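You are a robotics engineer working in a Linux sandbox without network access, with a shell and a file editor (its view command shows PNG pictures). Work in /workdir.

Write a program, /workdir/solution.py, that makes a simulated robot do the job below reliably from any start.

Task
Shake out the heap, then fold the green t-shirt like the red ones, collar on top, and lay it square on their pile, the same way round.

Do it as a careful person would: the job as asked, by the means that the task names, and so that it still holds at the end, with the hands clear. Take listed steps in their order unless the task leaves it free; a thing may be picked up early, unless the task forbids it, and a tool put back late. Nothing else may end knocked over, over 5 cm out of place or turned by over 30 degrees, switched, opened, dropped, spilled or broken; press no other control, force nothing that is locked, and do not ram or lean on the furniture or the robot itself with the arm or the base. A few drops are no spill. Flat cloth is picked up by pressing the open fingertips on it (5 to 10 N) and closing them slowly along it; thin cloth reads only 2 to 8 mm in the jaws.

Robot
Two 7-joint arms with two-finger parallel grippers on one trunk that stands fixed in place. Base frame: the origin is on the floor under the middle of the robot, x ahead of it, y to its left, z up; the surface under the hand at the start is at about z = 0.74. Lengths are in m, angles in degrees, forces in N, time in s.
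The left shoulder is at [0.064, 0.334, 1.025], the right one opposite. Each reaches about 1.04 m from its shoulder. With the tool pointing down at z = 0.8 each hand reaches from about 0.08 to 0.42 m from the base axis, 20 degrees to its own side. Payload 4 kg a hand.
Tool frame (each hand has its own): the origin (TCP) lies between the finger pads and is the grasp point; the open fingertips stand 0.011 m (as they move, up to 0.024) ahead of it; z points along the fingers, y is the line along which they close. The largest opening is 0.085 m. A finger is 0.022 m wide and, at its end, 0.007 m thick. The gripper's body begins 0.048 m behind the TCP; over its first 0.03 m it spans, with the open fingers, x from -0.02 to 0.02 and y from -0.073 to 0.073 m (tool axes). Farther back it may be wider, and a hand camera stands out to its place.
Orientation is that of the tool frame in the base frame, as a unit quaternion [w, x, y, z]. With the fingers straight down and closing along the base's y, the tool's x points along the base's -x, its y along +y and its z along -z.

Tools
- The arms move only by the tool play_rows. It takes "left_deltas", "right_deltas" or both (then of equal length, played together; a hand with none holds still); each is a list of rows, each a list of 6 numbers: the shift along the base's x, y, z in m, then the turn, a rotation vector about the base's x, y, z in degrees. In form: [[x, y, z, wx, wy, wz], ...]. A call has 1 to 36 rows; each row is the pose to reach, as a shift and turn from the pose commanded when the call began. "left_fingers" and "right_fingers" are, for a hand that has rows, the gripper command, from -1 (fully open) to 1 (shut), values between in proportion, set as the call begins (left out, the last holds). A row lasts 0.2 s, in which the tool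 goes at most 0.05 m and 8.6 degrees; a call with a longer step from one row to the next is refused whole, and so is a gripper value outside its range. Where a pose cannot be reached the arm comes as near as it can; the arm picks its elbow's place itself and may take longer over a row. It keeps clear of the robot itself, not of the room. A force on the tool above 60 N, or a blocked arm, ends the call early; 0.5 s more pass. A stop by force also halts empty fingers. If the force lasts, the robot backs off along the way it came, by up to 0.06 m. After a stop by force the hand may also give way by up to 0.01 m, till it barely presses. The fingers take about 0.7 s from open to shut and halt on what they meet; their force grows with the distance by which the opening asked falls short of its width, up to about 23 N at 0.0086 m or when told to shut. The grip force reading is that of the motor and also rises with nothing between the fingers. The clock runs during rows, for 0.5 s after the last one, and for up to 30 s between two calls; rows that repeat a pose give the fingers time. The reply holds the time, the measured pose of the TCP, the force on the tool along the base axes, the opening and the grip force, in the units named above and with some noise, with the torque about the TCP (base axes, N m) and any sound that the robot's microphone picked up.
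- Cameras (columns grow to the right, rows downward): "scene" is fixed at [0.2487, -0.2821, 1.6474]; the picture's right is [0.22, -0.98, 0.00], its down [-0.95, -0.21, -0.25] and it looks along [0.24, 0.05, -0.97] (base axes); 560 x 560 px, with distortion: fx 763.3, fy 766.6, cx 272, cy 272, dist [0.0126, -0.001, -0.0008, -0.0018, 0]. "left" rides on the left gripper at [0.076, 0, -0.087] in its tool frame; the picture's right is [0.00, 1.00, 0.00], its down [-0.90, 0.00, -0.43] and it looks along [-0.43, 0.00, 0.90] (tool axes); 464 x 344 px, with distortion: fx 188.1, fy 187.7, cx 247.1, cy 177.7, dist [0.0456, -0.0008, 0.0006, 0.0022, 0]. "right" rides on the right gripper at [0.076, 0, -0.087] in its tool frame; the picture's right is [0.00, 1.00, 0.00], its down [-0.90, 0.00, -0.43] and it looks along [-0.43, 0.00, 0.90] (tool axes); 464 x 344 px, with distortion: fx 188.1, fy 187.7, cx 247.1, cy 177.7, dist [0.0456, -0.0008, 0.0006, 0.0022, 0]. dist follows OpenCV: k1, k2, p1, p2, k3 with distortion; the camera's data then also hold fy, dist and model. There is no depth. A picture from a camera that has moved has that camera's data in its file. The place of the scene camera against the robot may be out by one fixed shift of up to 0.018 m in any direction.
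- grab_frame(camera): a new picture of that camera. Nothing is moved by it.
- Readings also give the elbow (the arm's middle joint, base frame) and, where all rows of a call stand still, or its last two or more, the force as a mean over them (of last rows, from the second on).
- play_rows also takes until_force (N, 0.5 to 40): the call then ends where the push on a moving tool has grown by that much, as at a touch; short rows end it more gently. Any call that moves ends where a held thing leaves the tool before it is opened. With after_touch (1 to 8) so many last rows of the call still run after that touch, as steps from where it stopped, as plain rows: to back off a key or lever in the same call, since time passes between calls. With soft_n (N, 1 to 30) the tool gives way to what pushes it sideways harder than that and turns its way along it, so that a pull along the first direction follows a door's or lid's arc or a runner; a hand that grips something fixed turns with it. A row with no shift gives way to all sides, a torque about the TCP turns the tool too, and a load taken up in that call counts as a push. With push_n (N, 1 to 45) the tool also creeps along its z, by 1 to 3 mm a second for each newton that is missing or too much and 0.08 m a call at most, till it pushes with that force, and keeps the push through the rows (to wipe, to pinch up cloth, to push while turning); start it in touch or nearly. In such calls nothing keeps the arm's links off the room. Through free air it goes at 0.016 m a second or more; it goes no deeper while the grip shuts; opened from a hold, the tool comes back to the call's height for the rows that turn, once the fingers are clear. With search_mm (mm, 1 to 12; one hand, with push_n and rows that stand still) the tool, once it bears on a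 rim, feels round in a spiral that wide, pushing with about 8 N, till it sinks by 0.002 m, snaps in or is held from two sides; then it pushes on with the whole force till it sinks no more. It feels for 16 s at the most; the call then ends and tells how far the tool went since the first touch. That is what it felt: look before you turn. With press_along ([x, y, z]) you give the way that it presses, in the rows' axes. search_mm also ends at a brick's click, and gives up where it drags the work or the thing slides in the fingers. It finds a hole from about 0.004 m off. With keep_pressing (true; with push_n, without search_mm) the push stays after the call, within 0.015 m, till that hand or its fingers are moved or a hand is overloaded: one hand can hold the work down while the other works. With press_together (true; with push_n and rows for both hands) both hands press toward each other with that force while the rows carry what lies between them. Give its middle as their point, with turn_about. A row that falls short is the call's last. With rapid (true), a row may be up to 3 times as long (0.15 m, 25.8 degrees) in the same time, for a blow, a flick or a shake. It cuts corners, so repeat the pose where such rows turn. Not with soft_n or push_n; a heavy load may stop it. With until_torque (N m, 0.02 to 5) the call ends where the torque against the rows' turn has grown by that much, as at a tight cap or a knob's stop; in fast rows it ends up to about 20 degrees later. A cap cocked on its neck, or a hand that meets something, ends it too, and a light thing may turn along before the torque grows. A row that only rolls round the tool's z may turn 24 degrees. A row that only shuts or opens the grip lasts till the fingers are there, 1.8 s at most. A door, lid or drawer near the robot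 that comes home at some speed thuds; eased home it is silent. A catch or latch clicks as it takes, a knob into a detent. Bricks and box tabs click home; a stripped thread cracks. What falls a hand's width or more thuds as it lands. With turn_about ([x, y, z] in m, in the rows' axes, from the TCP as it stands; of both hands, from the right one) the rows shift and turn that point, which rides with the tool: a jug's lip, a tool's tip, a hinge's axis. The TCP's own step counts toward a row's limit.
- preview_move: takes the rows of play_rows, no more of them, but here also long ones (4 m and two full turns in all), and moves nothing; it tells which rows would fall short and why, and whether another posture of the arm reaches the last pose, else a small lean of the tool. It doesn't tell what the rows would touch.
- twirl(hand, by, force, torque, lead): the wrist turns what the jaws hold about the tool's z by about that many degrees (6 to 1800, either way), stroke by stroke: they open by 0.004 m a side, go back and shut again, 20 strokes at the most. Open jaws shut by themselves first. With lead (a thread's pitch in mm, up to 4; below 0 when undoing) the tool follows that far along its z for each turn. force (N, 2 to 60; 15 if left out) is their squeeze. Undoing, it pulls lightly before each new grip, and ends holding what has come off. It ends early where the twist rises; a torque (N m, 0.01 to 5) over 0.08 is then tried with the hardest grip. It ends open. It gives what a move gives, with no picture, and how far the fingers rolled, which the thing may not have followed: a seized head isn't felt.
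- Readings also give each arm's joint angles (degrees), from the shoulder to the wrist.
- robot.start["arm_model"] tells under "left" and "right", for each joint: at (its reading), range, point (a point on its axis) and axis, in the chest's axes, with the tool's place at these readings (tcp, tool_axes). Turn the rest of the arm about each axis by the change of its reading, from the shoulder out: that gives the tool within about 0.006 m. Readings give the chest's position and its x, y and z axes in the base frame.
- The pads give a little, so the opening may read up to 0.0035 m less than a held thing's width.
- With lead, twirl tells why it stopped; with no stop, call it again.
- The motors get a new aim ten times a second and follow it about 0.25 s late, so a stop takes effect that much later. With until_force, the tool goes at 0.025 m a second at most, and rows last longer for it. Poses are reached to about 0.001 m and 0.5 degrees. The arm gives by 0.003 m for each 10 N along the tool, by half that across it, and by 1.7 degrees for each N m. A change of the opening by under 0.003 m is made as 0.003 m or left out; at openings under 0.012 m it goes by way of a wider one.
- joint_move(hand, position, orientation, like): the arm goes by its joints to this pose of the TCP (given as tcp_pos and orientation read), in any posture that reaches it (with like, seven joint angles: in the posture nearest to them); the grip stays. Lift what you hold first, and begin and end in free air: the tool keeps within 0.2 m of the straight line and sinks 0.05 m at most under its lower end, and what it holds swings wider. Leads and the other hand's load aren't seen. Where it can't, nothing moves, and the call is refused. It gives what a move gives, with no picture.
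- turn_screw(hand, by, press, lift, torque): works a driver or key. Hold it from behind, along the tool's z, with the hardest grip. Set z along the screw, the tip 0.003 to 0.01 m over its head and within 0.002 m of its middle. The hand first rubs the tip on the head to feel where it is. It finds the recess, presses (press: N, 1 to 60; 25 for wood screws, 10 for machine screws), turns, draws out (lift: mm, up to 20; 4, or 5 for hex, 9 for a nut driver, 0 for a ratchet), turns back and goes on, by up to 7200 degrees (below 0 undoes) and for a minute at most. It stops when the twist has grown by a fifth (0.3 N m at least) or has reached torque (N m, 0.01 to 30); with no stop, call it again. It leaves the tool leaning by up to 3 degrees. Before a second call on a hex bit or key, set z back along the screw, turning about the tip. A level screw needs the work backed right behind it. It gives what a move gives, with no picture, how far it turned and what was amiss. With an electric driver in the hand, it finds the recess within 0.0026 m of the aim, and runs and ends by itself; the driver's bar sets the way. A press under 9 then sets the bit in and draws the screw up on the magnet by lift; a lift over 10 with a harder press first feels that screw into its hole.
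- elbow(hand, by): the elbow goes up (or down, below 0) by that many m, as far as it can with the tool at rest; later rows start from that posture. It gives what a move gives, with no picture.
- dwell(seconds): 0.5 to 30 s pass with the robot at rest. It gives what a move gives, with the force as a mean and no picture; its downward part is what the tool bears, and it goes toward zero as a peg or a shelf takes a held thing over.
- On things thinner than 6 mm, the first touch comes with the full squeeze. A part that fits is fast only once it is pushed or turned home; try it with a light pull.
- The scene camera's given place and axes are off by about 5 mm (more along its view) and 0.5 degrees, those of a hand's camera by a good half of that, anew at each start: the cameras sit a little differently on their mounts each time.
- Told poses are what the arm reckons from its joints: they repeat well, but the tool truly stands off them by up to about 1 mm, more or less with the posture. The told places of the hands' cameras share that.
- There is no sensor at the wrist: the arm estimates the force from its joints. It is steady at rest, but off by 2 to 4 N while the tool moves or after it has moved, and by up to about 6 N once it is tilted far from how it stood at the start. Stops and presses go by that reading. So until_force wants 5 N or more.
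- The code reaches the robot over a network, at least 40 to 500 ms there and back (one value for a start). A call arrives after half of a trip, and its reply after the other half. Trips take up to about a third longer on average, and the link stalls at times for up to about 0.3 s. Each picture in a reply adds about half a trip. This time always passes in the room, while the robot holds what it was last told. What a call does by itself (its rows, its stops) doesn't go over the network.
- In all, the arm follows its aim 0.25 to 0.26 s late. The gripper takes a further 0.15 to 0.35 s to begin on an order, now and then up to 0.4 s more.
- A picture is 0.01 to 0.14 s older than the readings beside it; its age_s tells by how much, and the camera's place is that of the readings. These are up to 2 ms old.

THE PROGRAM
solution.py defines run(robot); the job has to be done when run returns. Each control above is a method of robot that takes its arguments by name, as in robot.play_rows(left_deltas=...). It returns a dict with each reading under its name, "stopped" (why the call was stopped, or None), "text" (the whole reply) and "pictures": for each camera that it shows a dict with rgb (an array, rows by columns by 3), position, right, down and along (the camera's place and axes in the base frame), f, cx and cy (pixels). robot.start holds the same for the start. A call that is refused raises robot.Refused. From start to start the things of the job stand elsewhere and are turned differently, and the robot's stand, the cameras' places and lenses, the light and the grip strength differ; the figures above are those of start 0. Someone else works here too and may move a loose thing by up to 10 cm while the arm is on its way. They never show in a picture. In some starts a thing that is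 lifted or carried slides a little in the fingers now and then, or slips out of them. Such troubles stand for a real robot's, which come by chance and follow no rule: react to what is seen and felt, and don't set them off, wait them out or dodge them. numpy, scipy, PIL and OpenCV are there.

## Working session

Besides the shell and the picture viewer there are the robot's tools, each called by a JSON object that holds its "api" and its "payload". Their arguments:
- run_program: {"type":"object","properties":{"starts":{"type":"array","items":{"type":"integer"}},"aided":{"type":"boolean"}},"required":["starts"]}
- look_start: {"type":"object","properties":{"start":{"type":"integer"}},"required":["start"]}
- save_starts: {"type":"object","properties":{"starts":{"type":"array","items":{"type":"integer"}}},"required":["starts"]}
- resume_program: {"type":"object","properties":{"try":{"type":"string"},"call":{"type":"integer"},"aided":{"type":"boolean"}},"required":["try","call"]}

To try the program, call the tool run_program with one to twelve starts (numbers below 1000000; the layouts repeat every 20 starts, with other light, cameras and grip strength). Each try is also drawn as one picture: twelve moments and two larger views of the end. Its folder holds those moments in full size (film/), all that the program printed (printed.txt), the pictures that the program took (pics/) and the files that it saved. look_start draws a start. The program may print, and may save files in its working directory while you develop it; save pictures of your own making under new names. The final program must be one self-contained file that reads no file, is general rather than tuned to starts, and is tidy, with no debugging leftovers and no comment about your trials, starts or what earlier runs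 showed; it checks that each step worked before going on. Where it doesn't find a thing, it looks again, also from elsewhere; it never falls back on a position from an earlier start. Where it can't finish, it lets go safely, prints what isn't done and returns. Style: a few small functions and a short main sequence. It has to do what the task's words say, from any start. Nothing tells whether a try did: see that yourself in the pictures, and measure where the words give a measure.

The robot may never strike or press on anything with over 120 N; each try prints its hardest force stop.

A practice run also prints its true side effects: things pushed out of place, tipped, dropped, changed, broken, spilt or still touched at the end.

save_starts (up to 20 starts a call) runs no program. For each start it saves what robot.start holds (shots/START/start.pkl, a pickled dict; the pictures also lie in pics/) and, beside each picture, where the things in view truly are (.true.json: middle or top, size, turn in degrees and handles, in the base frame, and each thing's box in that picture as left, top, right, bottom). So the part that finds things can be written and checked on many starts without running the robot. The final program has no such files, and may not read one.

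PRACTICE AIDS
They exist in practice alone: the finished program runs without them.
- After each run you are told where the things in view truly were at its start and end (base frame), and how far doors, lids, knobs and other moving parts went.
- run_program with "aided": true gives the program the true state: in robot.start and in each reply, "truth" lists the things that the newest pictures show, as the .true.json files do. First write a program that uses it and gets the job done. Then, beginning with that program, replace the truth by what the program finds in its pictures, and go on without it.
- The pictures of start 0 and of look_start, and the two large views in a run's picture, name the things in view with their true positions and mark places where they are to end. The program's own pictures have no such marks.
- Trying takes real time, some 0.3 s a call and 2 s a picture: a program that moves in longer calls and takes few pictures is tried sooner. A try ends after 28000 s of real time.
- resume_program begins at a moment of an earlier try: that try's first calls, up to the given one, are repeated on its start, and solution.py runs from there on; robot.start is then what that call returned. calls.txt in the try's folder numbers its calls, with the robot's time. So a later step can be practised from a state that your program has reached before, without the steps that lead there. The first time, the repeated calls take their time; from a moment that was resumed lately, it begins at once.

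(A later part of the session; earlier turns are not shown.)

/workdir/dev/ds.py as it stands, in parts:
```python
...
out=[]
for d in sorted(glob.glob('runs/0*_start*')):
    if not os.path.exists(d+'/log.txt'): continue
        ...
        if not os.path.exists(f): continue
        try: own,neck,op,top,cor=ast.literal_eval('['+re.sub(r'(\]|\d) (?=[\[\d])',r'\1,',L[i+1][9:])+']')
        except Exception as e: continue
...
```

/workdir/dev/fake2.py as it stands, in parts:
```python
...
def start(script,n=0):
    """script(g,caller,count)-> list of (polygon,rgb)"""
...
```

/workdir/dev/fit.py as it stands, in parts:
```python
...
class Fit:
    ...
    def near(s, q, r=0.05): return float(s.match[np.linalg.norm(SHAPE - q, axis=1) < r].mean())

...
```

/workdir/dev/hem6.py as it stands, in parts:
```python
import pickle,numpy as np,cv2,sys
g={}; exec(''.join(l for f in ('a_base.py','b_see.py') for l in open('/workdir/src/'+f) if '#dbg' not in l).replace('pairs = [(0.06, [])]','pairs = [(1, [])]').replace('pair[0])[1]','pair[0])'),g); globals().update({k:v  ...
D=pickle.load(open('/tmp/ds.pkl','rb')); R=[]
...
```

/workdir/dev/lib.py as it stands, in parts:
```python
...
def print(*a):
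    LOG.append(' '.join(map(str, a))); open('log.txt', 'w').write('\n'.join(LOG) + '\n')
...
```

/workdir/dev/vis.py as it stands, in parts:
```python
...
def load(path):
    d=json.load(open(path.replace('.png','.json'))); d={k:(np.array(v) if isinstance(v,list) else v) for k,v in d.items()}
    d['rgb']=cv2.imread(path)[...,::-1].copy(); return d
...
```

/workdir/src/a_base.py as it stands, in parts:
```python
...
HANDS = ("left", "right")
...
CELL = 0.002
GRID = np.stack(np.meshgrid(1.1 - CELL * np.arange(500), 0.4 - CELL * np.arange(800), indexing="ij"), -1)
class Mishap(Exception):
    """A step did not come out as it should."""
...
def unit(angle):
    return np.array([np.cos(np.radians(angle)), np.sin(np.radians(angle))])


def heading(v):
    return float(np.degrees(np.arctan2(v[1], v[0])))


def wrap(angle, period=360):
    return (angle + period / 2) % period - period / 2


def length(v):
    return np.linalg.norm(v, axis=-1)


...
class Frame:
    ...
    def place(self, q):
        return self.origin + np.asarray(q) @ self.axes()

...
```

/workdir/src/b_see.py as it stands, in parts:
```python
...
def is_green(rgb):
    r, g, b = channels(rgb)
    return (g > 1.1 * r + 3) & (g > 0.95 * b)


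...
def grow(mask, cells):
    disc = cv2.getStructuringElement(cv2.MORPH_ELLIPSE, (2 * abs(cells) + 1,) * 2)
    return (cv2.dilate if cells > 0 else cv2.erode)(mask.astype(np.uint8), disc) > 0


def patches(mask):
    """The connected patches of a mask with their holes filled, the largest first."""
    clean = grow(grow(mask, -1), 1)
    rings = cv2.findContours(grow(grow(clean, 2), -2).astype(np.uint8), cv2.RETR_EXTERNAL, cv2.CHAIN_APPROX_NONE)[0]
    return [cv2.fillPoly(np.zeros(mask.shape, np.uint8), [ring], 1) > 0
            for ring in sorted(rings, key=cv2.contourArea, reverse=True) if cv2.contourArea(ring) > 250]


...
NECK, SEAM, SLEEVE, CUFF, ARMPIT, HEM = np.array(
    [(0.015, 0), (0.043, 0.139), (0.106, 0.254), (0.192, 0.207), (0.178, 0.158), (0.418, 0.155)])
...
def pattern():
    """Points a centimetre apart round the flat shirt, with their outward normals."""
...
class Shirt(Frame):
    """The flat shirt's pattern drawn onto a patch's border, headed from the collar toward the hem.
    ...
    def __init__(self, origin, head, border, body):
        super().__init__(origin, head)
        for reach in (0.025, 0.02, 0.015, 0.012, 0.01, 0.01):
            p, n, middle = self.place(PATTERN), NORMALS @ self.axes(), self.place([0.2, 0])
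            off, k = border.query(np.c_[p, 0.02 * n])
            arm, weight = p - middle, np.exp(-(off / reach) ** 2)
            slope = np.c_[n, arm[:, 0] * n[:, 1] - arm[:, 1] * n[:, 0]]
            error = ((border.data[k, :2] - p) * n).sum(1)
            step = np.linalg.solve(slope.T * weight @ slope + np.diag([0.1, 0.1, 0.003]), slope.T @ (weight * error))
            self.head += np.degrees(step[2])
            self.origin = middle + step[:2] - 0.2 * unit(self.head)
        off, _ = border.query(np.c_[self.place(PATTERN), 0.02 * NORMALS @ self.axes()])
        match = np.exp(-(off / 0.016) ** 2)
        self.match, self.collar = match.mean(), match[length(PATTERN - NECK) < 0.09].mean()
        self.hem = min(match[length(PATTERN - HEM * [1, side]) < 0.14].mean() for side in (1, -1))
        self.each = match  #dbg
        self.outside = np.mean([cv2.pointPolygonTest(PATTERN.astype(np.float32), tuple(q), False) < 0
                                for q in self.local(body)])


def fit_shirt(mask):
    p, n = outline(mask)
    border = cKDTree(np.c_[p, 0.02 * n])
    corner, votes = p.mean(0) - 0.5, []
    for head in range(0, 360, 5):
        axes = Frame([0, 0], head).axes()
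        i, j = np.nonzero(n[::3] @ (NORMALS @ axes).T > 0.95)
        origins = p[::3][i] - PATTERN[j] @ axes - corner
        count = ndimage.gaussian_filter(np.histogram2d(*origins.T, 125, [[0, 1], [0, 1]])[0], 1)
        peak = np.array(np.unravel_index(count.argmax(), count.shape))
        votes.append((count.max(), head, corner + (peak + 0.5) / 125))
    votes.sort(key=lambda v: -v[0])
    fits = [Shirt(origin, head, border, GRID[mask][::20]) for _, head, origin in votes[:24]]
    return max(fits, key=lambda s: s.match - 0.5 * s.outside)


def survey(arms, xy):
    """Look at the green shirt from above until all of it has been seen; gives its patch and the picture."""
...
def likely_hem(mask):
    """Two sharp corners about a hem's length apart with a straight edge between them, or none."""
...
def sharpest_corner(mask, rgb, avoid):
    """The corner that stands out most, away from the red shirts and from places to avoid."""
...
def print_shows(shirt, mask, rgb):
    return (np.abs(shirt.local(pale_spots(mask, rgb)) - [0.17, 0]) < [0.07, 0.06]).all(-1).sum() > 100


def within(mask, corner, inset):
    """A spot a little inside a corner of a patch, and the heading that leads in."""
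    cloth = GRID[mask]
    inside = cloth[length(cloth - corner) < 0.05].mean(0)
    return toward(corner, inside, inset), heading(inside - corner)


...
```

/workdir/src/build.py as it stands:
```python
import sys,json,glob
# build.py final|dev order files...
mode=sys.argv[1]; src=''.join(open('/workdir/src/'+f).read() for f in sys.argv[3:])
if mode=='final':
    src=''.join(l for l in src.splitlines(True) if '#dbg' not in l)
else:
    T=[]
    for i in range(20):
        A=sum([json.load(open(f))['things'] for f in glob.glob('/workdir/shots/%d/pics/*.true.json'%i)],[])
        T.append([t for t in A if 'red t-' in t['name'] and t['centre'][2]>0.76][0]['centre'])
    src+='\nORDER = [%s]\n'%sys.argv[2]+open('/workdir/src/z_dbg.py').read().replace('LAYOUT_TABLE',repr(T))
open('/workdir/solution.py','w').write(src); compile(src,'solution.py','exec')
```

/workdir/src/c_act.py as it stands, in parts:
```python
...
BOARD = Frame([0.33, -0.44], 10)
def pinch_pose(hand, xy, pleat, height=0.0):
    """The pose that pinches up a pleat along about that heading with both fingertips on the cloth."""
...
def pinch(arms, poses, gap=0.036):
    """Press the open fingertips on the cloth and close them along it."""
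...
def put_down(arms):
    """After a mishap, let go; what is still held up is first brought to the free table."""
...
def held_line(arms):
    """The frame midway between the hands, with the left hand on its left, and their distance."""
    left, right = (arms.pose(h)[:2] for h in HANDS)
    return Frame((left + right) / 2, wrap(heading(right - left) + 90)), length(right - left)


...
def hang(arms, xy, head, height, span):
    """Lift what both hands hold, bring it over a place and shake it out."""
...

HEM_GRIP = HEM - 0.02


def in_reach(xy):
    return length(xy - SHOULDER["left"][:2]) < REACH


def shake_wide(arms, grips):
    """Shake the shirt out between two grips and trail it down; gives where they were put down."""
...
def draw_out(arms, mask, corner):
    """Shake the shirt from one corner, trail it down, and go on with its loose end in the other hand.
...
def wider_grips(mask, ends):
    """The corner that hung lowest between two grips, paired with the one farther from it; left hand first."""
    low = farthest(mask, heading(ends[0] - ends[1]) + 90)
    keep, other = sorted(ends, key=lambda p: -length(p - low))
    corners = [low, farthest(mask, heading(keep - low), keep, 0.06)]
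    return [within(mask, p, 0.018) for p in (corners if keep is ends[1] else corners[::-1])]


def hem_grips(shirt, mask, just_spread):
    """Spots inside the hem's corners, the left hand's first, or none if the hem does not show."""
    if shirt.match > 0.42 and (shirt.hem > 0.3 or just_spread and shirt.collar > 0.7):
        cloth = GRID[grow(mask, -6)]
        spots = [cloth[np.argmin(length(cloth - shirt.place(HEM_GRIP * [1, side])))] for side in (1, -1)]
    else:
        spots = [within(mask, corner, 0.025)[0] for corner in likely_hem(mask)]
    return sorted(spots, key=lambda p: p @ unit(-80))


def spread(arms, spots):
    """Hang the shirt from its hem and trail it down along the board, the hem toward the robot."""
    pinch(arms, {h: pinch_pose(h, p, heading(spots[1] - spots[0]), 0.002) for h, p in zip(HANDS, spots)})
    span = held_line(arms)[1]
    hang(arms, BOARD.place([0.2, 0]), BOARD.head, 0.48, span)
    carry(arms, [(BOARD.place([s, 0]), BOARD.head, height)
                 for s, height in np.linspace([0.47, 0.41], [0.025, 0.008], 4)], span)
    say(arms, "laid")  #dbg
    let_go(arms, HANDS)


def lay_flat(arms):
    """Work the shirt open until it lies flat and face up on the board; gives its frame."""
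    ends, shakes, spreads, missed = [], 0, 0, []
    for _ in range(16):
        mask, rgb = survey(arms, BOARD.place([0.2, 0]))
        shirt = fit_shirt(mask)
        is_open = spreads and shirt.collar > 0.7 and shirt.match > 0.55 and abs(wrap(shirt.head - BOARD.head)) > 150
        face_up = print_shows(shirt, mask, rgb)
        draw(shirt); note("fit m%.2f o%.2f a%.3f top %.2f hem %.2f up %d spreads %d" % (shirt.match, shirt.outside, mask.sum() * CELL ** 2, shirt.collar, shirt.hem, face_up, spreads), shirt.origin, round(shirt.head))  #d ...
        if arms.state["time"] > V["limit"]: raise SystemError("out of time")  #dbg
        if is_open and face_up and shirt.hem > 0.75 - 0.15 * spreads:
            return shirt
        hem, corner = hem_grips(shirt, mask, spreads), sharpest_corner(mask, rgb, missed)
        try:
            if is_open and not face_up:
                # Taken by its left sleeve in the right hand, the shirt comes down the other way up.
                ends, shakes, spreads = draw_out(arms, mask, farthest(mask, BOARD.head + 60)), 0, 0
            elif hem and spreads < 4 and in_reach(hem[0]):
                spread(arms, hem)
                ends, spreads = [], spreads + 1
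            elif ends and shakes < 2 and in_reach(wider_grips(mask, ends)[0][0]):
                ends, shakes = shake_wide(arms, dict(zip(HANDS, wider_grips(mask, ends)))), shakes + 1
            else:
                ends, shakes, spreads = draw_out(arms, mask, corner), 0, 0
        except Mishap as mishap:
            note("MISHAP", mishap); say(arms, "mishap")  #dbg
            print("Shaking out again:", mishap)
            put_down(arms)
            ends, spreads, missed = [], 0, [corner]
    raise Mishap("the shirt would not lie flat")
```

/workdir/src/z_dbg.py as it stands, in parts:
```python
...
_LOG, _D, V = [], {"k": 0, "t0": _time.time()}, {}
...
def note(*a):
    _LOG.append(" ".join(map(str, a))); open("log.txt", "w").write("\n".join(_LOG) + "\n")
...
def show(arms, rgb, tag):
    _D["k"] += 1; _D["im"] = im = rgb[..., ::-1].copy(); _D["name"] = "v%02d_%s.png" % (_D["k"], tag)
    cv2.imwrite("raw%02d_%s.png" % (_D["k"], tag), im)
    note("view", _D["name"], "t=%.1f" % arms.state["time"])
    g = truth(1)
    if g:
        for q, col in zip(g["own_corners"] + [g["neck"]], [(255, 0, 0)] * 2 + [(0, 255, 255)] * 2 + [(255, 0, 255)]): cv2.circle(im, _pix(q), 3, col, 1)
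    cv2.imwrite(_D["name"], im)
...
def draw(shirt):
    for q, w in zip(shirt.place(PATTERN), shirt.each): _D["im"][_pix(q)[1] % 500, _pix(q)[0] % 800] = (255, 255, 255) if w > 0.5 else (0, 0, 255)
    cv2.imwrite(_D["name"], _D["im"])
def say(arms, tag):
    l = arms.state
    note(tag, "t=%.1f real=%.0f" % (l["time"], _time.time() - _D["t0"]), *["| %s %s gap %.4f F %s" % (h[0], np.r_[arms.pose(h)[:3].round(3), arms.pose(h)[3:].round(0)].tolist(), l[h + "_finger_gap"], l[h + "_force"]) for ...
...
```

```bash
cd /workdir; cat > dev/sm.sh <<'E'
for d in runs/$1_start*; do echo "== ${d#*start}"; grep -E "^(fit|strip|FAULT|MISHAP|neat|laid|  lower|  move)" $d/log.txt | sed -E 's/^laid.*/SPR/; s/fit m0/m/; s/ o0\.[0-9]*//; s/ spreads / s/; s/\[.*\] (-?[0-9]+)$/h\1/; s/([0-9]\.[0-9]{2})[0-9]+/\1/g; s/ 0\./ ./g; s/top /t/; s/hem /e/; s/up /u/' | cut -c1-70 | paste -sd'|' ; done
E
sh dev/sm.sh 025; COLS=8 FROM=1 python dev/tv.py 0.54 025 60,72,76 survey
```

```text
== 60
m.15 a0.02 t.00 e.00 u0 s0 h293|strip .35 .91|  move ['left'] speed 2.2 miss .01 None [[49.9, 70.6, -28.5, 47.0, 9.4|  move ['left'] speed 1.0 miss .01 None [[50.3, 69.0, -28.4, 46.0, 9.4|m.26 a0.03 t.73 e.00 u0 s0 h331|m.37 a0.09 t.00 e.67 u0 s0 h271|SPR|m.52 a0.11 t.89 e.23 u0 s1 h177|SPR|m.43 a0.11 t.86 e.23 u0 s2 h178|SPR|m.54 a0.11 t.96 e.27 u0 s3 h179|SPR|m.50 a0.11 t.96 e.24 u0 s4 h181|strip .39 .90|m.26 a0.05 t.00 e.33 u0 s0 h230|m.32 a0.09 t.02 e.32 u0 s0 h280|SPR|m.42 a0.11 t.53 e.39 u1 s1 h-11|SPR|m.39 a0.11 t.37 e.30 u1 s2 h353|SPR|m.46 a0.11 t.71 e.20 u0 s3 h198|SPR|m.42 a0.11 t.05 e.84 u0 s4 h190|strip .44 .83|m.43 a0.07 t.88 e.00 u0 s0 h316
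== 62
m.17 a0.02 t.01 e.00 u0 s0 h237|strip .26 1.00|strip .38 .84|m.22 a0.03 t.65 e.00 u0 s0 h3|m.42 a0.10 t.79 e.00 u1 s0 h341|m.47 a0.09 t.61 e.31 u0 s0 h256|strip .43 .83|m.36 a0.06 t.00 e.48 u0 s0 h229|m.57 a0.12 t.79 e.88 u1 s0 h271|m.32 a0.07 t.55 e.00 u0 s0 h316|strip .47 .86|m.49 a0.08 t.90 e.00 u0 s0 h313|m.53 a0.10 t.00 e.94 u1 s0 h175|SPR|m.73 a0.12 t.95 e.97 u1 s1 h189|neat size [-13.   9.] sticks [4. . 8. 2.] print 1.99
== 64
m.14 a0.02 t.00 e.00 u0 s0 h20|strip .29 .98|strip .42 .85|m.37 a0.07 t.64 e.00 u0 s0 h313|m.45 a0.09 t.00 e.94 u1 s0 h174|SPR|m.72 a0.12 t.93 e.94 u1 s1 h190|neat size [-5.35 12.60] sticks [ 6.  4. 10.  5.] print -11.81
== 65
m.15 a0.02 t.00 e.00 u0 s0 h12|strip .21 1.02|strip .34 .87|m.35 a0.07 t.27 e.00 u1 s0 h46|m.34 a0.08 t.00 e.52 u0 s0 h178|m.27 a0.06 t.00 e.00 u1 s0 h42|strip .44 .85|m.50 a0.10 t.00 e.75 u0 s0 h173|SPR|m.66 a0.13 t.92 e.75 u0 s1 h193|strip .39 .87|m.46 a0.07 t.84 e.00 u0 s0 h51|m.46 a0.09 t.00 e.89 u1 s0 h183|SPR|m.68 a0.13 t.88 e.85 u1 s1 h189|neat size [-0.96 15.88] sticks [ 4.  3. 11.  4.] print -3.24
== 66
m.16 a0.02 t.00 e.00 u0 s0 h130|strip .36 .93|strip .42 .87|m.52 a0.09 t.95 e.00 u0 s0 h37|m.52 a0.10 t.00 e.96 u0 s0 h179|SPR|m.71 a0.13 t.91 e.87 u1 s1 h190|neat size [-8.97  7.70] sticks [7. 1. 9. 4.] print -5.52
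== 69
m.17 a0.02 t.00 e.00 u0 s0 h196|strip .39 .89|m.45 a0.09 t.94 e.00 u0 s0 h310|m.51 a0.10 t.00 e.96 u0 s0 h177|SPR|m.72 a0.13 t.96 e.96 u1 s1 h189|neat size [-3.54 10.19] sticks [9. 4. 9. 2.] print -5.58
== 70
m.17 a0.02 t.01 e.00 u0 s0 h57|strip .30 .93|strip .40 .80|m.51 a0.09 t.93 e.00 u1 s0 h39|m.54 a0.10 t.00 e.95 u0 s0 h180|SPR|m.74 a0.13 t.95 e.95 u0 s1 h193|strip .41 .83|m.45 a0.08 t.95 e.00 u0 s0 h45|m.45 a0.09 t.00 e.77 u0 s0 h269|m.31 a0.05 t.00 e.49 u0 s0 h218|SPR|m.57 a0.12 t.90 e.39 u1 s1 h185|SPR|m.61 a0.12 t.80 e.74 u1 s2 h194|neat size [-9.80  9.64] sticks [7. 6. 6. 4.] print -6.77
== 71
m.14 a0.02 t.00 e.00 u0 s0 h267|strip .32 .95|strip .37 .86|m.23 a0.04 t.68 e.00 u0 s0 h289|m.40 a0.07 t.00 e.74 u0 s0 h156|m.39 a0.09 t.83 e.00 u0 s0 h320|strip .43 .82|m.48 a0.08 t.94 e.00 u0 s0 h315|m.52 a0.10 t.00 e.93 u1 s0 h176|SPR|m.73 a0.13 t.95 e.91 u1 s1 h188|neat size [-4.51  5.75] sticks [ 5.  2. 11.  2.] print -9.24
== 72
m.16 a0.02 t.01 e.00 u0 s0 h119|strip .36 .88|m.41 a0.08 t.93 e.00 u1 s0 h313|m.52 a0.10 t.00 e.90 u0 s0 h176|SPR|m.73 a0.13 t.92 e.85 u0 s1 h191|strip .40 .85|m.35 a0.06 t.67 e.00 u0 s0 h51|  move ['left', 'right'] speed 1.0 miss .01 None [[51.5, 31.7, -10.3, |m.39 a0.09 t.00 e.67 u1 s0 h175|m.27 a0.05 t.10 e.00 u0 s0 h57|strip .41 .88|m.29 a0.05 t.00 e.38 u0 s0 h129|m.29 a0.07 t.00 e.34 u0 s0 h84|SPR|m.49 a0.11 t.94 e.35 u1 s1 h193|SPR|m.47 a0.11 t.71 e.32 u1 s2 h189|SPR|m.43 a0.11 t.78 e.32 u1 s3 h190|SPR|m.46 a0.11 t.80 e.20 u1 s4 h190|strip .40 .96|strip .29 .93|strip .30 .84|m.36 a0.08 t.88 e.00 u1 s0 h307
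== 75
m.17 a0.03 t.00 e.19 u0 s0 h291|strip .36 .87|m.42 a0.10 t.72 e.00 u1 s0 h34|m.49 a0.10 t.00 e.80 u0 s0 h182|SPR|m.74 a0.13 t.91 e.91 u0 s1 h194|strip .37 .90|m.41 a0.07 t.87 e.00 u0 s0 h53|m.37 a0.09 t.00 e.66 u0 s0 h272|m.29 a0.06 t.00 e.55 u0 s0 h125|SPR|m.75 a0.13 t.89 e.69 u1 s1 h185|neat size [-12.77   2.28] sticks [ 8.  3. 10.  2.] print 1.08
== 76
m.12 a0.02 t.00 e.00 u0 s0 h173|strip .21 1.02|strip .24 .94|strip .32 .86|m.44 a0.09 t.94 e.00 u1 s0 h301|m.48 a0.10 t.00 e.90 u0 s0 h174|SPR|m.73 a0.13 t.87 e.90 u0 s1 h193|strip .36 .91|m.26 a0.04 t.53 e.00 u0 s0 h283|m.44 a0.10 t.74 e.14 u0 s0 h70|m.32 a0.08 t.73 e.00 u0 s0 h50|strip .48 .80|m.54 a0.09 t.96 e.00 u1 s0 h38|m.51 a0.10 t.00 e.81 u0 s0 h178|SPR|m.76 a0.13 t.91 e.93 u0 s1 h191|strip .42 .83|m.51 a0.07 t.95 e.00 u0 s0 h44
== 78
m.14 a0.02 t.00 e.00 u0 s0 h190|strip .38 .89|m.48 a0.09 t.93 e.00 u0 s0 h33|m.51 a0.09 t.00 e.96 u0 s0 h181|SPR|m.74 a0.13 t.94 e.93 u1 s1 h190|neat size [-11.60   8.95] sticks [5. 2. 3. 3.] print -10.21
```

View /tmp/a.png

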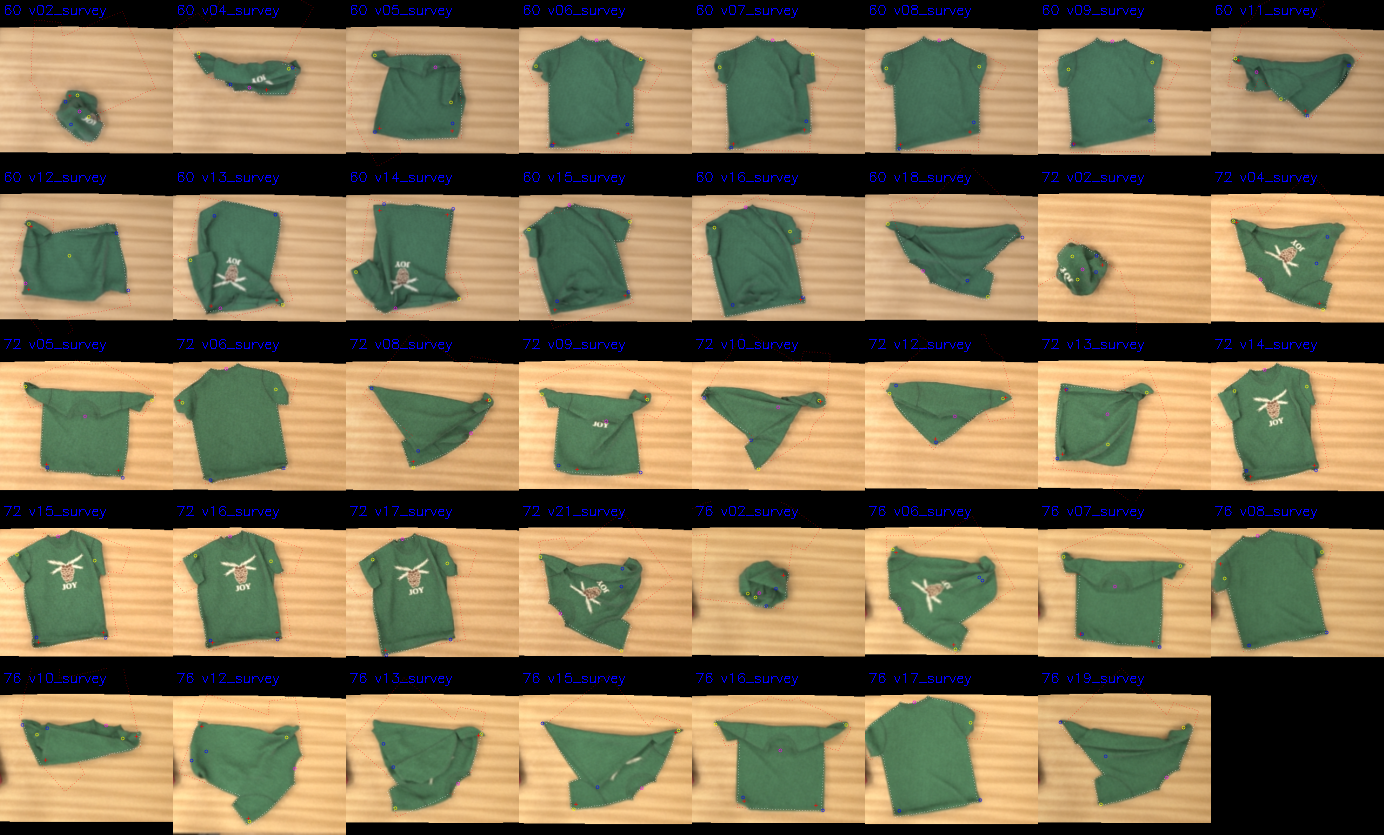

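```bash
cd /workdir; cat > dev/ds2.py <<'E'
import sys,glob,re,ast,cv2,numpy as np,pickle,os
src=''.join(l for f in ('a_base.py','b_see.py') for l in open('/workdir/src/'+f) if '#dbg' not in l)
src=src.replace('''    votes.sort(key=lambda v: -v[0])
''','''    votes.sort(key=lambda v: -v[0]); return [Shirt(origin, head, border, GRID[mask][::20]) for k,(_, head, origin) in enumerate(votes) if k<24 or abs(head-180)<=20],[v[1] for k,v in enumerate(votes) if k<24 or abs(v[1]-180)<=20]
''')
g={}; exec(src,g); globals().update({k:v for k,v in g.items() if k[0]!='_'})
out=[]
for d in sorted(glob.glob('runs/0*_start*')):
    if not os.path.exists(d+'/log.txt'): continue
    L=open(d+'/log.txt').read().splitlines(); V=[(i,l.split()[1]) for i,l in enumerate(L) if l.startswith('view')]
    for k,(i,name) in enumerate(V):
        if 'survey' not in name or i+2>=len(L) or not L[i+1].startswith('   truth') or L[i+2].startswith('view'): continue
        f=d+'/raw'+name[1:]
        if not os.path.exists(f): continue
        try: own,neck,op,top,cor=ast.literal_eval('['+re.sub(r'(\]|\d) (?=[\[\d])',r'\1,',L[i+1][9:])+']')
        except Exception as e: continue
        rgb=cv2.imread(f)[...,::-1]; P=patches(is_green(rgb)); own=np.array(own)
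        if not P: continue
        def err(gr):
            if len(gr)==0: return 9
            e=length(np.array(gr)[:,None]-own[:2,:2]); return min(max(e[0,0],e[1,1]),max(e[0,1],e[1,0]))
        S,H=fit_shirt(P[0]); cloth=GRID[grow(P[0],-6)]
        if not len(cloth): continue
        R=[(s.match,s.outside,s.hem,s.collar,s.head%360,err([cloth[np.argmin(length(cloth-s.place((HEM-.02)*[1,k])))] for k in (1,-1)]),n) for n,s in enumerate(S)]
        out.append(dict(f=f,fits=np.array(R),pair=err([within(P[0],c,.025)[0] for c in likely_hem(P[0])]),open=op))
pickle.dump(out,open('/tmp/ds2.pkl','wb')); print(len(out))
E
time python dev/ds2.py; cat > dev/hem7.py <<'E'
import pickle,numpy as np
D=pickle.load(open('/tmp/ds2.pkl','rb'))
def test(bonus,m0,h0,m1,h1,top=99,show=False):
    n=np.zeros(4,int); bad=[]
    for o in D:
        F=o['fits'][:top]; near=np.abs(F[:,4]-180)<25; k=np.argmax(F[:,0]-.5*F[:,1]+bonus*near*F[:,2]); m,_,h,c,hd,e,_=F[k]
        if (m>m1 and h>h1) if near[k] else (m>m0 and h>h0): n[0]+=1; n[1]+=e<.07; bad+=[o['f'][5:22]]*int(e>=.07)
        elif o['pair']<9: n[2]+=1; n[3]+=o['pair']<.07
    print(bonus,m0,h0,m1,h1,top,'pattern',n[:2],'pair',n[2:],'right',n[1]+n[3],'wrong',n[0]+n[2]-n[1]-n[3],bad if show else '')
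test(0,.42,.3,.42,.3,24)
for b in (0,.1,.2,.3):
    test(b,.42,.3,.33,.45,24); test(b,.42,.3,.33,.45); test(b,.42,.3,.28,.35); test(b,.33,.4,.33,.4,24);test(b,.3,.35,.3,.35,24)
test(.2,.42,.3,.3,.35,99,True)
E
python dev/hem7.py
```

```text
720
0 0.42 0.3 0.42 0.3 24 pattern [230 229] pair [69 55] right 284 wrong 15 
0 0.42 0.3 0.33 0.45 24 pattern [232 228] pair [70 58] right 286 wrong 16 
0 0.42 0.3 0.33 0.45 99 pattern [232 228] pair [70 58] right 286 wrong 16 
0 0.42 0.3 0.28 0.35 99 pattern [239 232] pair [68 57] right 289 wrong 18 
0 0.33 0.4 0.33 0.4 24 pattern [246 234] pair [59 49] right 283 wrong 22 
0 0.3 0.35 0.3 0.35 24 pattern [259 243] pair [49 43] right 286 wrong 22 
0.1 0.42 0.3 0.33 0.45 24 pattern [242 235] pair [63 54] right 289 wrong 16 
0.1 0.42 0.3 0.33 0.45 99 pattern [242 235] pair [63 54] right 289 wrong 16 
0.1 0.42 0.3 0.28 0.35 99 pattern [251 239] pair [58 50] right 289 wrong 20 
0.1 0.33 0.4 0.33 0.4 24 pattern [253 242] pair [55 47] right 289 wrong 19 
0.1 0.3 0.35 0.3 0.35 24 pattern [265 249] pair [45 39] right 288 wrong 22 
0.2 0.42 0.3 0.33 0.45 24 pattern [245 239] pair [61 51] right 290 wrong 16 
0.2 0.42 0.3 0.33 0.45 99 pattern [245 239] pair [61 51] right 290 wrong 16 
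0.2 0.42 0.3 0.28 0.35 99 pattern [256 244] pair [53 46] right 290 wrong 19 
0.2 0.33 0.4 0.33 0.4 24 pattern [253 244] pair [55 47] right 291 wrong 17 
0.2 0.3 0.35 0.3 0.35 24 pattern [267 253] pair [43 37] right 290 wrong 20 
0.3 0.42 0.3 0.33 0.45 24 pattern [248 239] pair [58 48] right 287 wrong 19 
0.3 0.42 0.3 0.33 0.45 99 pattern [248 239] pair [58 48] right 287 wrong 19 
0.3 0.42 0.3 0.28 0.35 99 pattern [263 244] pair [49 42] right 286 wrong 26 
0.3 0.33 0.4 0.33 0.4 24 pattern [254 244] pair [54 45] right 289 wrong 19 
0.3 0.3 0.35 0.3 0.35 24 pattern [268 252] pair [42 35] right 287 wrong 23 
0.2 0.42 0.3 0.3 0.35 99 pattern [252 244] pair [55 46] right 290 wrong 17 ['023_start36/raw11', '024_start40/raw11', '024_start43/raw21', '024_start44/raw18', '024_start46/raw22', '024_start50/raw26', '024_start51/raw10', '025_start60/raw13']
real	3m20.166s
user	3m11.103s
sys	0m2.936s
```

```bash
cd /workdir; COLS=8 FROM=2 python dev/tv.py 0.54 025 62,65,70,71,75 survey
```

```text
(no output)
```

View /tmp/a.png

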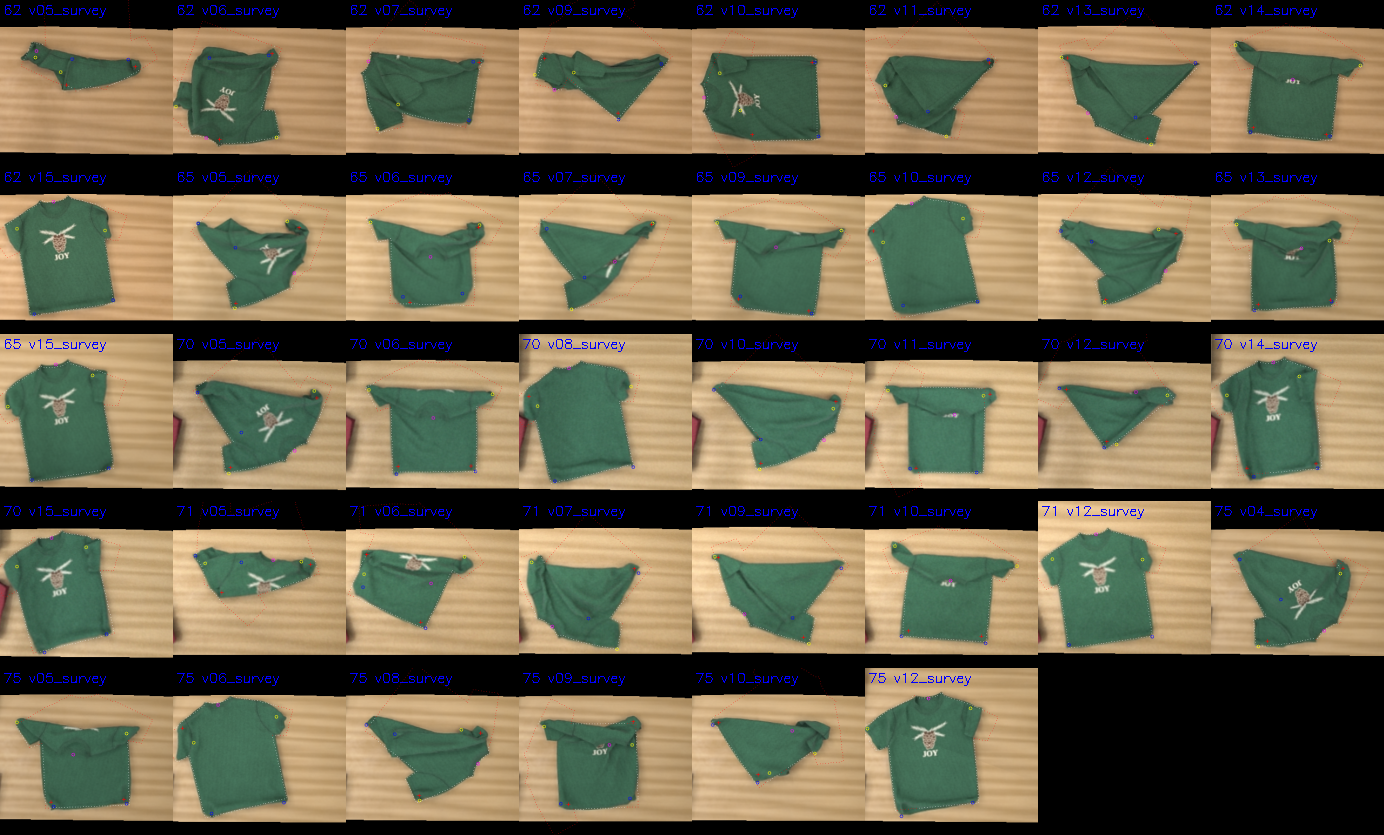

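```bash
cd /workdir/src; mkdir -p old025; cp a_base.py b_see.py c_act.py d_fold.py z_dbg.py old025/
python - <<'E'
def sub(f,a,b):
    s=open(f).read(); assert s.count(a)==1,(f,a,s.count(a)); open(f,'w').write(s.replace(a,b))
sub('b_see.py','''        self.each = match  #dbg
''','''        self.hem_is_near = abs(wrap(self.head - 183)) < 25
        self.each = match  #dbg
''')
sub('b_see.py','s.match - 0.5 * s.outside)','s.match - 0.5 * s.outside + 0.2 * s.hem * s.hem_is_near)')
s=open('c_act.py').read(); k=s.index('def hem_grips'); l=s.index('def spread'); m=s.index('def lay_flat')
s=s[:k]+'''def spots_at(shirt, mask, points):
    """The spots well on the cloth that are nearest to points of the pattern."""
    cloth = GRID[grow(mask, -6)]
    return [cloth[np.argmin(length(cloth - p))] for p in shirt.place(points)]


def along(spots):
    """Grips for both hands with the pleats along the line between them."""
    return {h: (p, heading(spots[1] - spots[0])) for h, p in zip(HANDS, spots)}


def hem_spots(shirt, mask, face_up):
    """Spots inside the hem's corners, the left hand's first, or none if the hem does not show.

    A hem that lies to the side can be taken either way round; the way that brings the chest up is chosen."""
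    if shirt.hem > 0.35 and shirt.match > (0.3 if shirt.hem_is_near else 0.42):
        spots = spots_at(shirt, mask, HEM_CORNERS)
    else:
        spots = [within(mask, corner, 0.025)[0] for corner in likely_hem(mask)]
    return sorted(spots, key=lambda p: p @ unit(-110 if face_up else -65))


def spread(arms, spots):
    """Hang the shirt from its hem and trail it down along the board, the hem toward the robot."""
    pinch(arms, {h: pinch_pose(h, *grip, 0.002) for h, grip in along(spots).items()})
'''+s[s.index('    span = held_line(arms)[1]\n    hang(arms, BOARD'):m]+'''def lay_flat(arms):
    """Work the shirt open until it lies flat and face up on the board; gives its frame."""
    ends, shakes, spreads, missed = [], 0, 0, []
    for _ in range(16):
        mask, rgb = survey(arms, BOARD.place([0.2, 0]))
        shirt = fit_shirt(mask)
        face_up = print_shows(shirt, mask, rgb)
        is_spread = spreads and not ends and shirt.hem_is_near and shirt.collar > 0.7 and shirt.match > 0.4
        draw(shirt); note("fit m%.2f o%.2f a%.3f top %.2f hem %.2f up %d spreads %d" % (shirt.match, shirt.outside, mask.sum() * CELL ** 2, shirt.collar, shirt.hem, face_up, spreads), shirt.origin, round(shirt.head))  #dbg
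        if arms.state["time"] > V["limit"]: raise SystemError("out of time")  #dbg
        if is_spread and face_up and shirt.match > 0.55 and shirt.hem > 0.55:
            return shirt
        hem, corner = hem_spots(shirt, mask, face_up), sharpest_corner(mask, rgb, missed)
        try:
            if is_spread and spreads < 4:
                # Hung from the shoulders, its hem falls open; laid down sideways, it can be turned over.
                ends = shake_wide(arms, along(spots_at(shirt, mask, SHOULDERS if face_up else LEFT_SIDE)))
            elif hem and spreads < 4 and in_reach(hem[0]):
                spread(arms, hem)
                ends, spreads = [], spreads + 1
            elif ends and shakes < 2 and in_reach(wider_grips(mask, ends)["left"][0]):
                ends, shakes = shake_wide(arms, wider_grips(mask, ends)), shakes + 1
            else:
                ends, shakes, spreads = draw_out(arms, mask, corner), 0, 0
        except Mishap as mishap:
            note("MISHAP", mishap); say(arms, "mishap")  #dbg
            print("Shaking out again:", mishap)
            put_down(arms)
            ends, spreads, missed = [], 0, [corner]
    raise Mishap("the shirt would not lie flat")
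'''
open('c_act.py','w').write(s)
sub('c_act.py','HEM_GRIP = HEM - 0.02\n','''# Where the hands take the flat shirt, in terms of its pattern.
HEM_CORNERS = [(0.398, -0.135), (0.398, 0.135)]
SHOULDERS = [(0.11, -0.135), (0.11, 0.135)]
LEFT_SIDE = [(0.398, -0.135), (0.07, -0.135)]
''')
sub('c_act.py','''paired with the one farther from it; left hand first."""''','''paired with the one farther from it."""''')
sub('c_act.py','''    return [within(mask, p, 0.018) for p in (corners if keep is ends[1] else corners[::-1])]
''','''    return {h: within(mask, p, 0.018) for h, p in zip(HANDS, corners if keep is ends[1] else corners[::-1])}
''')
E
python build.py dev 3 a_base.py b_see.py c_act.py d_fold.py
cat > ../dev/t4.py <<'E'
import sys; sys.path.insert(0,'/workdir/dev')
from fake2 import *
G=(50,110,70); seq=sys.argv[1].split(','); S={'i':0}
def rect(F,a,b,w): return F.place([(a,w),(b,w),(b,-w),(a,-w)])
def script(g,f,st):
    F=g['Frame']; B=g['BOARD']; B=F(B.place([.418,0]),B.head+180); P=g['PATTERN']; PL=F([.46,0],10); out=[(rect(PL,-.11,.11,.09),(170,50,70))]; k=seq[S['i']]
    if st[0]=='draw_out': return out+[(g['LANE'].place([(.15,0),(.3,.06),(.61,0),(.3,-.06)]),G)]
    if k=='heap': out+=[(rect(F([.5,-.4],0),-.1,.1,.1),G)]
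    if k=='hem': T=F([.75,-.5],175); out+=[(T.place(P[P[:,0]>.1]),G)]
    if k=='down': out+=[(B.place(P),G)]
    if k.startswith('side'): T=F([.5,-.27],float(k[4:])); T=F(T.place([-.418,0]),T.head); out+=[(T.place(P),G)]
    if k=='ear': out+=[(B.place(P[(P[:,0]+P[:,1])<.44]),G),(rect(B,.12,.2,.03),(230,230,220))]
    if k=='flat': out+=[(B.place(P),G),(rect(B,.12,.2,.03),(230,230,220))]
    return out
g,f=start(script,3)
def hook(name):
    o=g[name]
    def w(*a,**k):
        print(' ',name,[np.round(v[0] if isinstance(v,tuple) else v,2).tolist() for v in (a[1].values() if isinstance(a[1],dict) else a[1])]); r=o(*a,**k); S['i']+=1; return r
    g[name]=w
hook('shake_wide'); hook('spread'); g['LAYOUT']=-1; g['V']['limit']=999
g['lay_flat'](g['Arms'](f)); print('dry ok',f.s['time'])
E
cd /tmp/dry; for q in heap,hem,down,side86,ear,hem,flat heap,hem,down,side110,down,side70,flat; do python /workdir/dev/t4.py $q; grep fit log.txt; done
```

```text
  shake_wide [[0.47, -0.43]]
  spread [[0.36, -0.33], [0.34, -0.6]]
  shake_wide [[0.33, -0.3], [0.65, -0.25]]
near arms 0.06 [ 0.32 -0.3   0.86] [ 0.65 -0.25  0.86] ['move', 'pinch', 'shake_wide', 'w']
near arms 0.10 [ 0.32 -0.3   0.77] [ 0.65 -0.25  0.77] ['lower', 'pinch', 'shake_wide', 'w']
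near arms 0.10 [ 0.32 -0.3   0.77] [ 0.65 -0.25  0.77] ['fingers', 'pinch', 'shake_wide', 'w']
near arms 0.10 [ 0.32 -0.3   0.77] [ 0.65 -0.25  0.77] ['fingers', 'pinch', 'shake_wide', 'w']
  spread [[0.36, -0.28], [0.63, -0.3]]
  shake_wide [[0.61, -0.25], [0.66, -0.52]]
  spread [[0.36, -0.33], [0.34, -0.6]]
dry ok 136.65000000000003
fit m0.25 o0.00 a0.041 top 0.00 hem 0.15 up 0 spreads 0 [ 0.817 -0.343] 180
fit m0.68 o0.00 a0.112 top 0.00 hem 0.99 up 0 spreads 0 [ 0.749 -0.5  ] 175
fit m0.98 o0.01 a0.142 top 0.97 hem 0.99 up 0 spreads 1 [ 0.742 -0.367] 190
fit m0.98 o0.01 a0.142 top 0.98 hem 0.99 up 0 spreads 1 [ 0.471 -0.687] 86
fit m0.83 o0.01 a0.132 top 0.97 hem 0.09 up 1 spreads 2 [ 0.742 -0.367] 190
fit m0.68 o0.00 a0.112 top 0.00 hem 0.99 up 0 spreads 2 [ 0.749 -0.5  ] 175
fit m0.98 o0.01 a0.142 top 0.97 hem 0.99 up 1 spreads 3 [ 0.742 -0.367] 190
  shake_wide [[0.47, -0.43]]
  spread [[0.36, -0.33], [0.34, -0.6]]
  shake_wide [[0.33, -0.3], [0.65, -0.25]]
near arms 0.06 [ 0.32 -0.3   0.86] [ 0.65 -0.25  0.86] ['move', 'pinch', 'shake_wide', 'w']
near arms 0.10 [ 0.32 -0.3   0.77] [ 0.65 -0.25  0.77] ['lower', 'pinch', 'shake_wide', 'w']
near arms 0.10 [ 0.32 -0.3   0.77] [ 0.65 -0.25  0.77] ['fingers', 'pinch', 'shake_wide', 'w']
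near arms 0.10 [ 0.32 -0.3   0.77] [ 0.65 -0.25  0.77] ['fingers', 'pinch', 'shake_wide', 'w']
  spread [[0.38, -0.33], [0.63, -0.24]]
near arms 0.07 [ 0.37 -0.33  0.86] [ 0.63 -0.24  0.86] ['move', 'pinch', 'spread', 'w']
near arms 0.10 [ 0.37 -0.33  0.78] [ 0.63 -0.24  0.77] ['lower', 'pinch', 'spread', 'w']
near arms 0.10 [ 0.37 -0.33  0.78] [ 0.63 -0.24  0.77] ['fingers', 'pinch', 'spread', 'w']
near arms 0.10 [ 0.37 -0.33  0.78] [ 0.63 -0.24  0.77] ['fingers', 'pinch', 'spread', 'w']
  shake_wide [[0.33, -0.3], [0.65, -0.25]]
near arms 0.06 [ 0.32 -0.3   0.86] [ 0.65 -0.25  0.86] ['move', 'pinch', 'shake_wide', 'w']
near arms 0.10 [ 0.32 -0.3   0.77] [ 0.65 -0.25  0.77] ['lower', 'pinch', 'shake_wide', 'w']
near arms 0.10 [ 0.32 -0.3   0.77] [ 0.65 -0.25  0.77] ['fingers', 'pinch', 'shake_wide', 'w']
near arms 0.10 [ 0.32 -0.3   0.77] [ 0.65 -0.25  0.77] ['fingers', 'pinch', 'shake_wide', 'w']
  spread [[0.37, -0.24], [0.62, -0.33]]
dry ok 140.70000000000005
fit m0.25 o0.00 a0.041 top 0.00 hem 0.15 up 0 spreads 0 [ 0.817 -0.343] 180
fit m0.68 o0.00 a0.112 top 0.00 hem 0.99 up 0 spreads 0 [ 0.749 -0.5  ] 175
fit m0.98 o0.01 a0.142 top 0.97 hem 0.99 up 0 spreads 1 [ 0.742 -0.367] 190
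fit m0.98 o0.01 a0.142 top 0.97 hem 0.99 up 0 spreads 1 [ 0.643 -0.663] 110
fit m0.98 o0.01 a0.142 top 0.97 hem 0.99 up 0 spreads 2 [ 0.742 -0.367] 190
fit m0.98 o0.01 a0.142 top 0.97 hem 0.99 up 0 spreads 2 [ 0.357 -0.663] 70
fit m0.98 o0.01 a0.142 top 0.97 hem 0.99 up 1 spreads 3 [ 0.742 -0.367] 190
```

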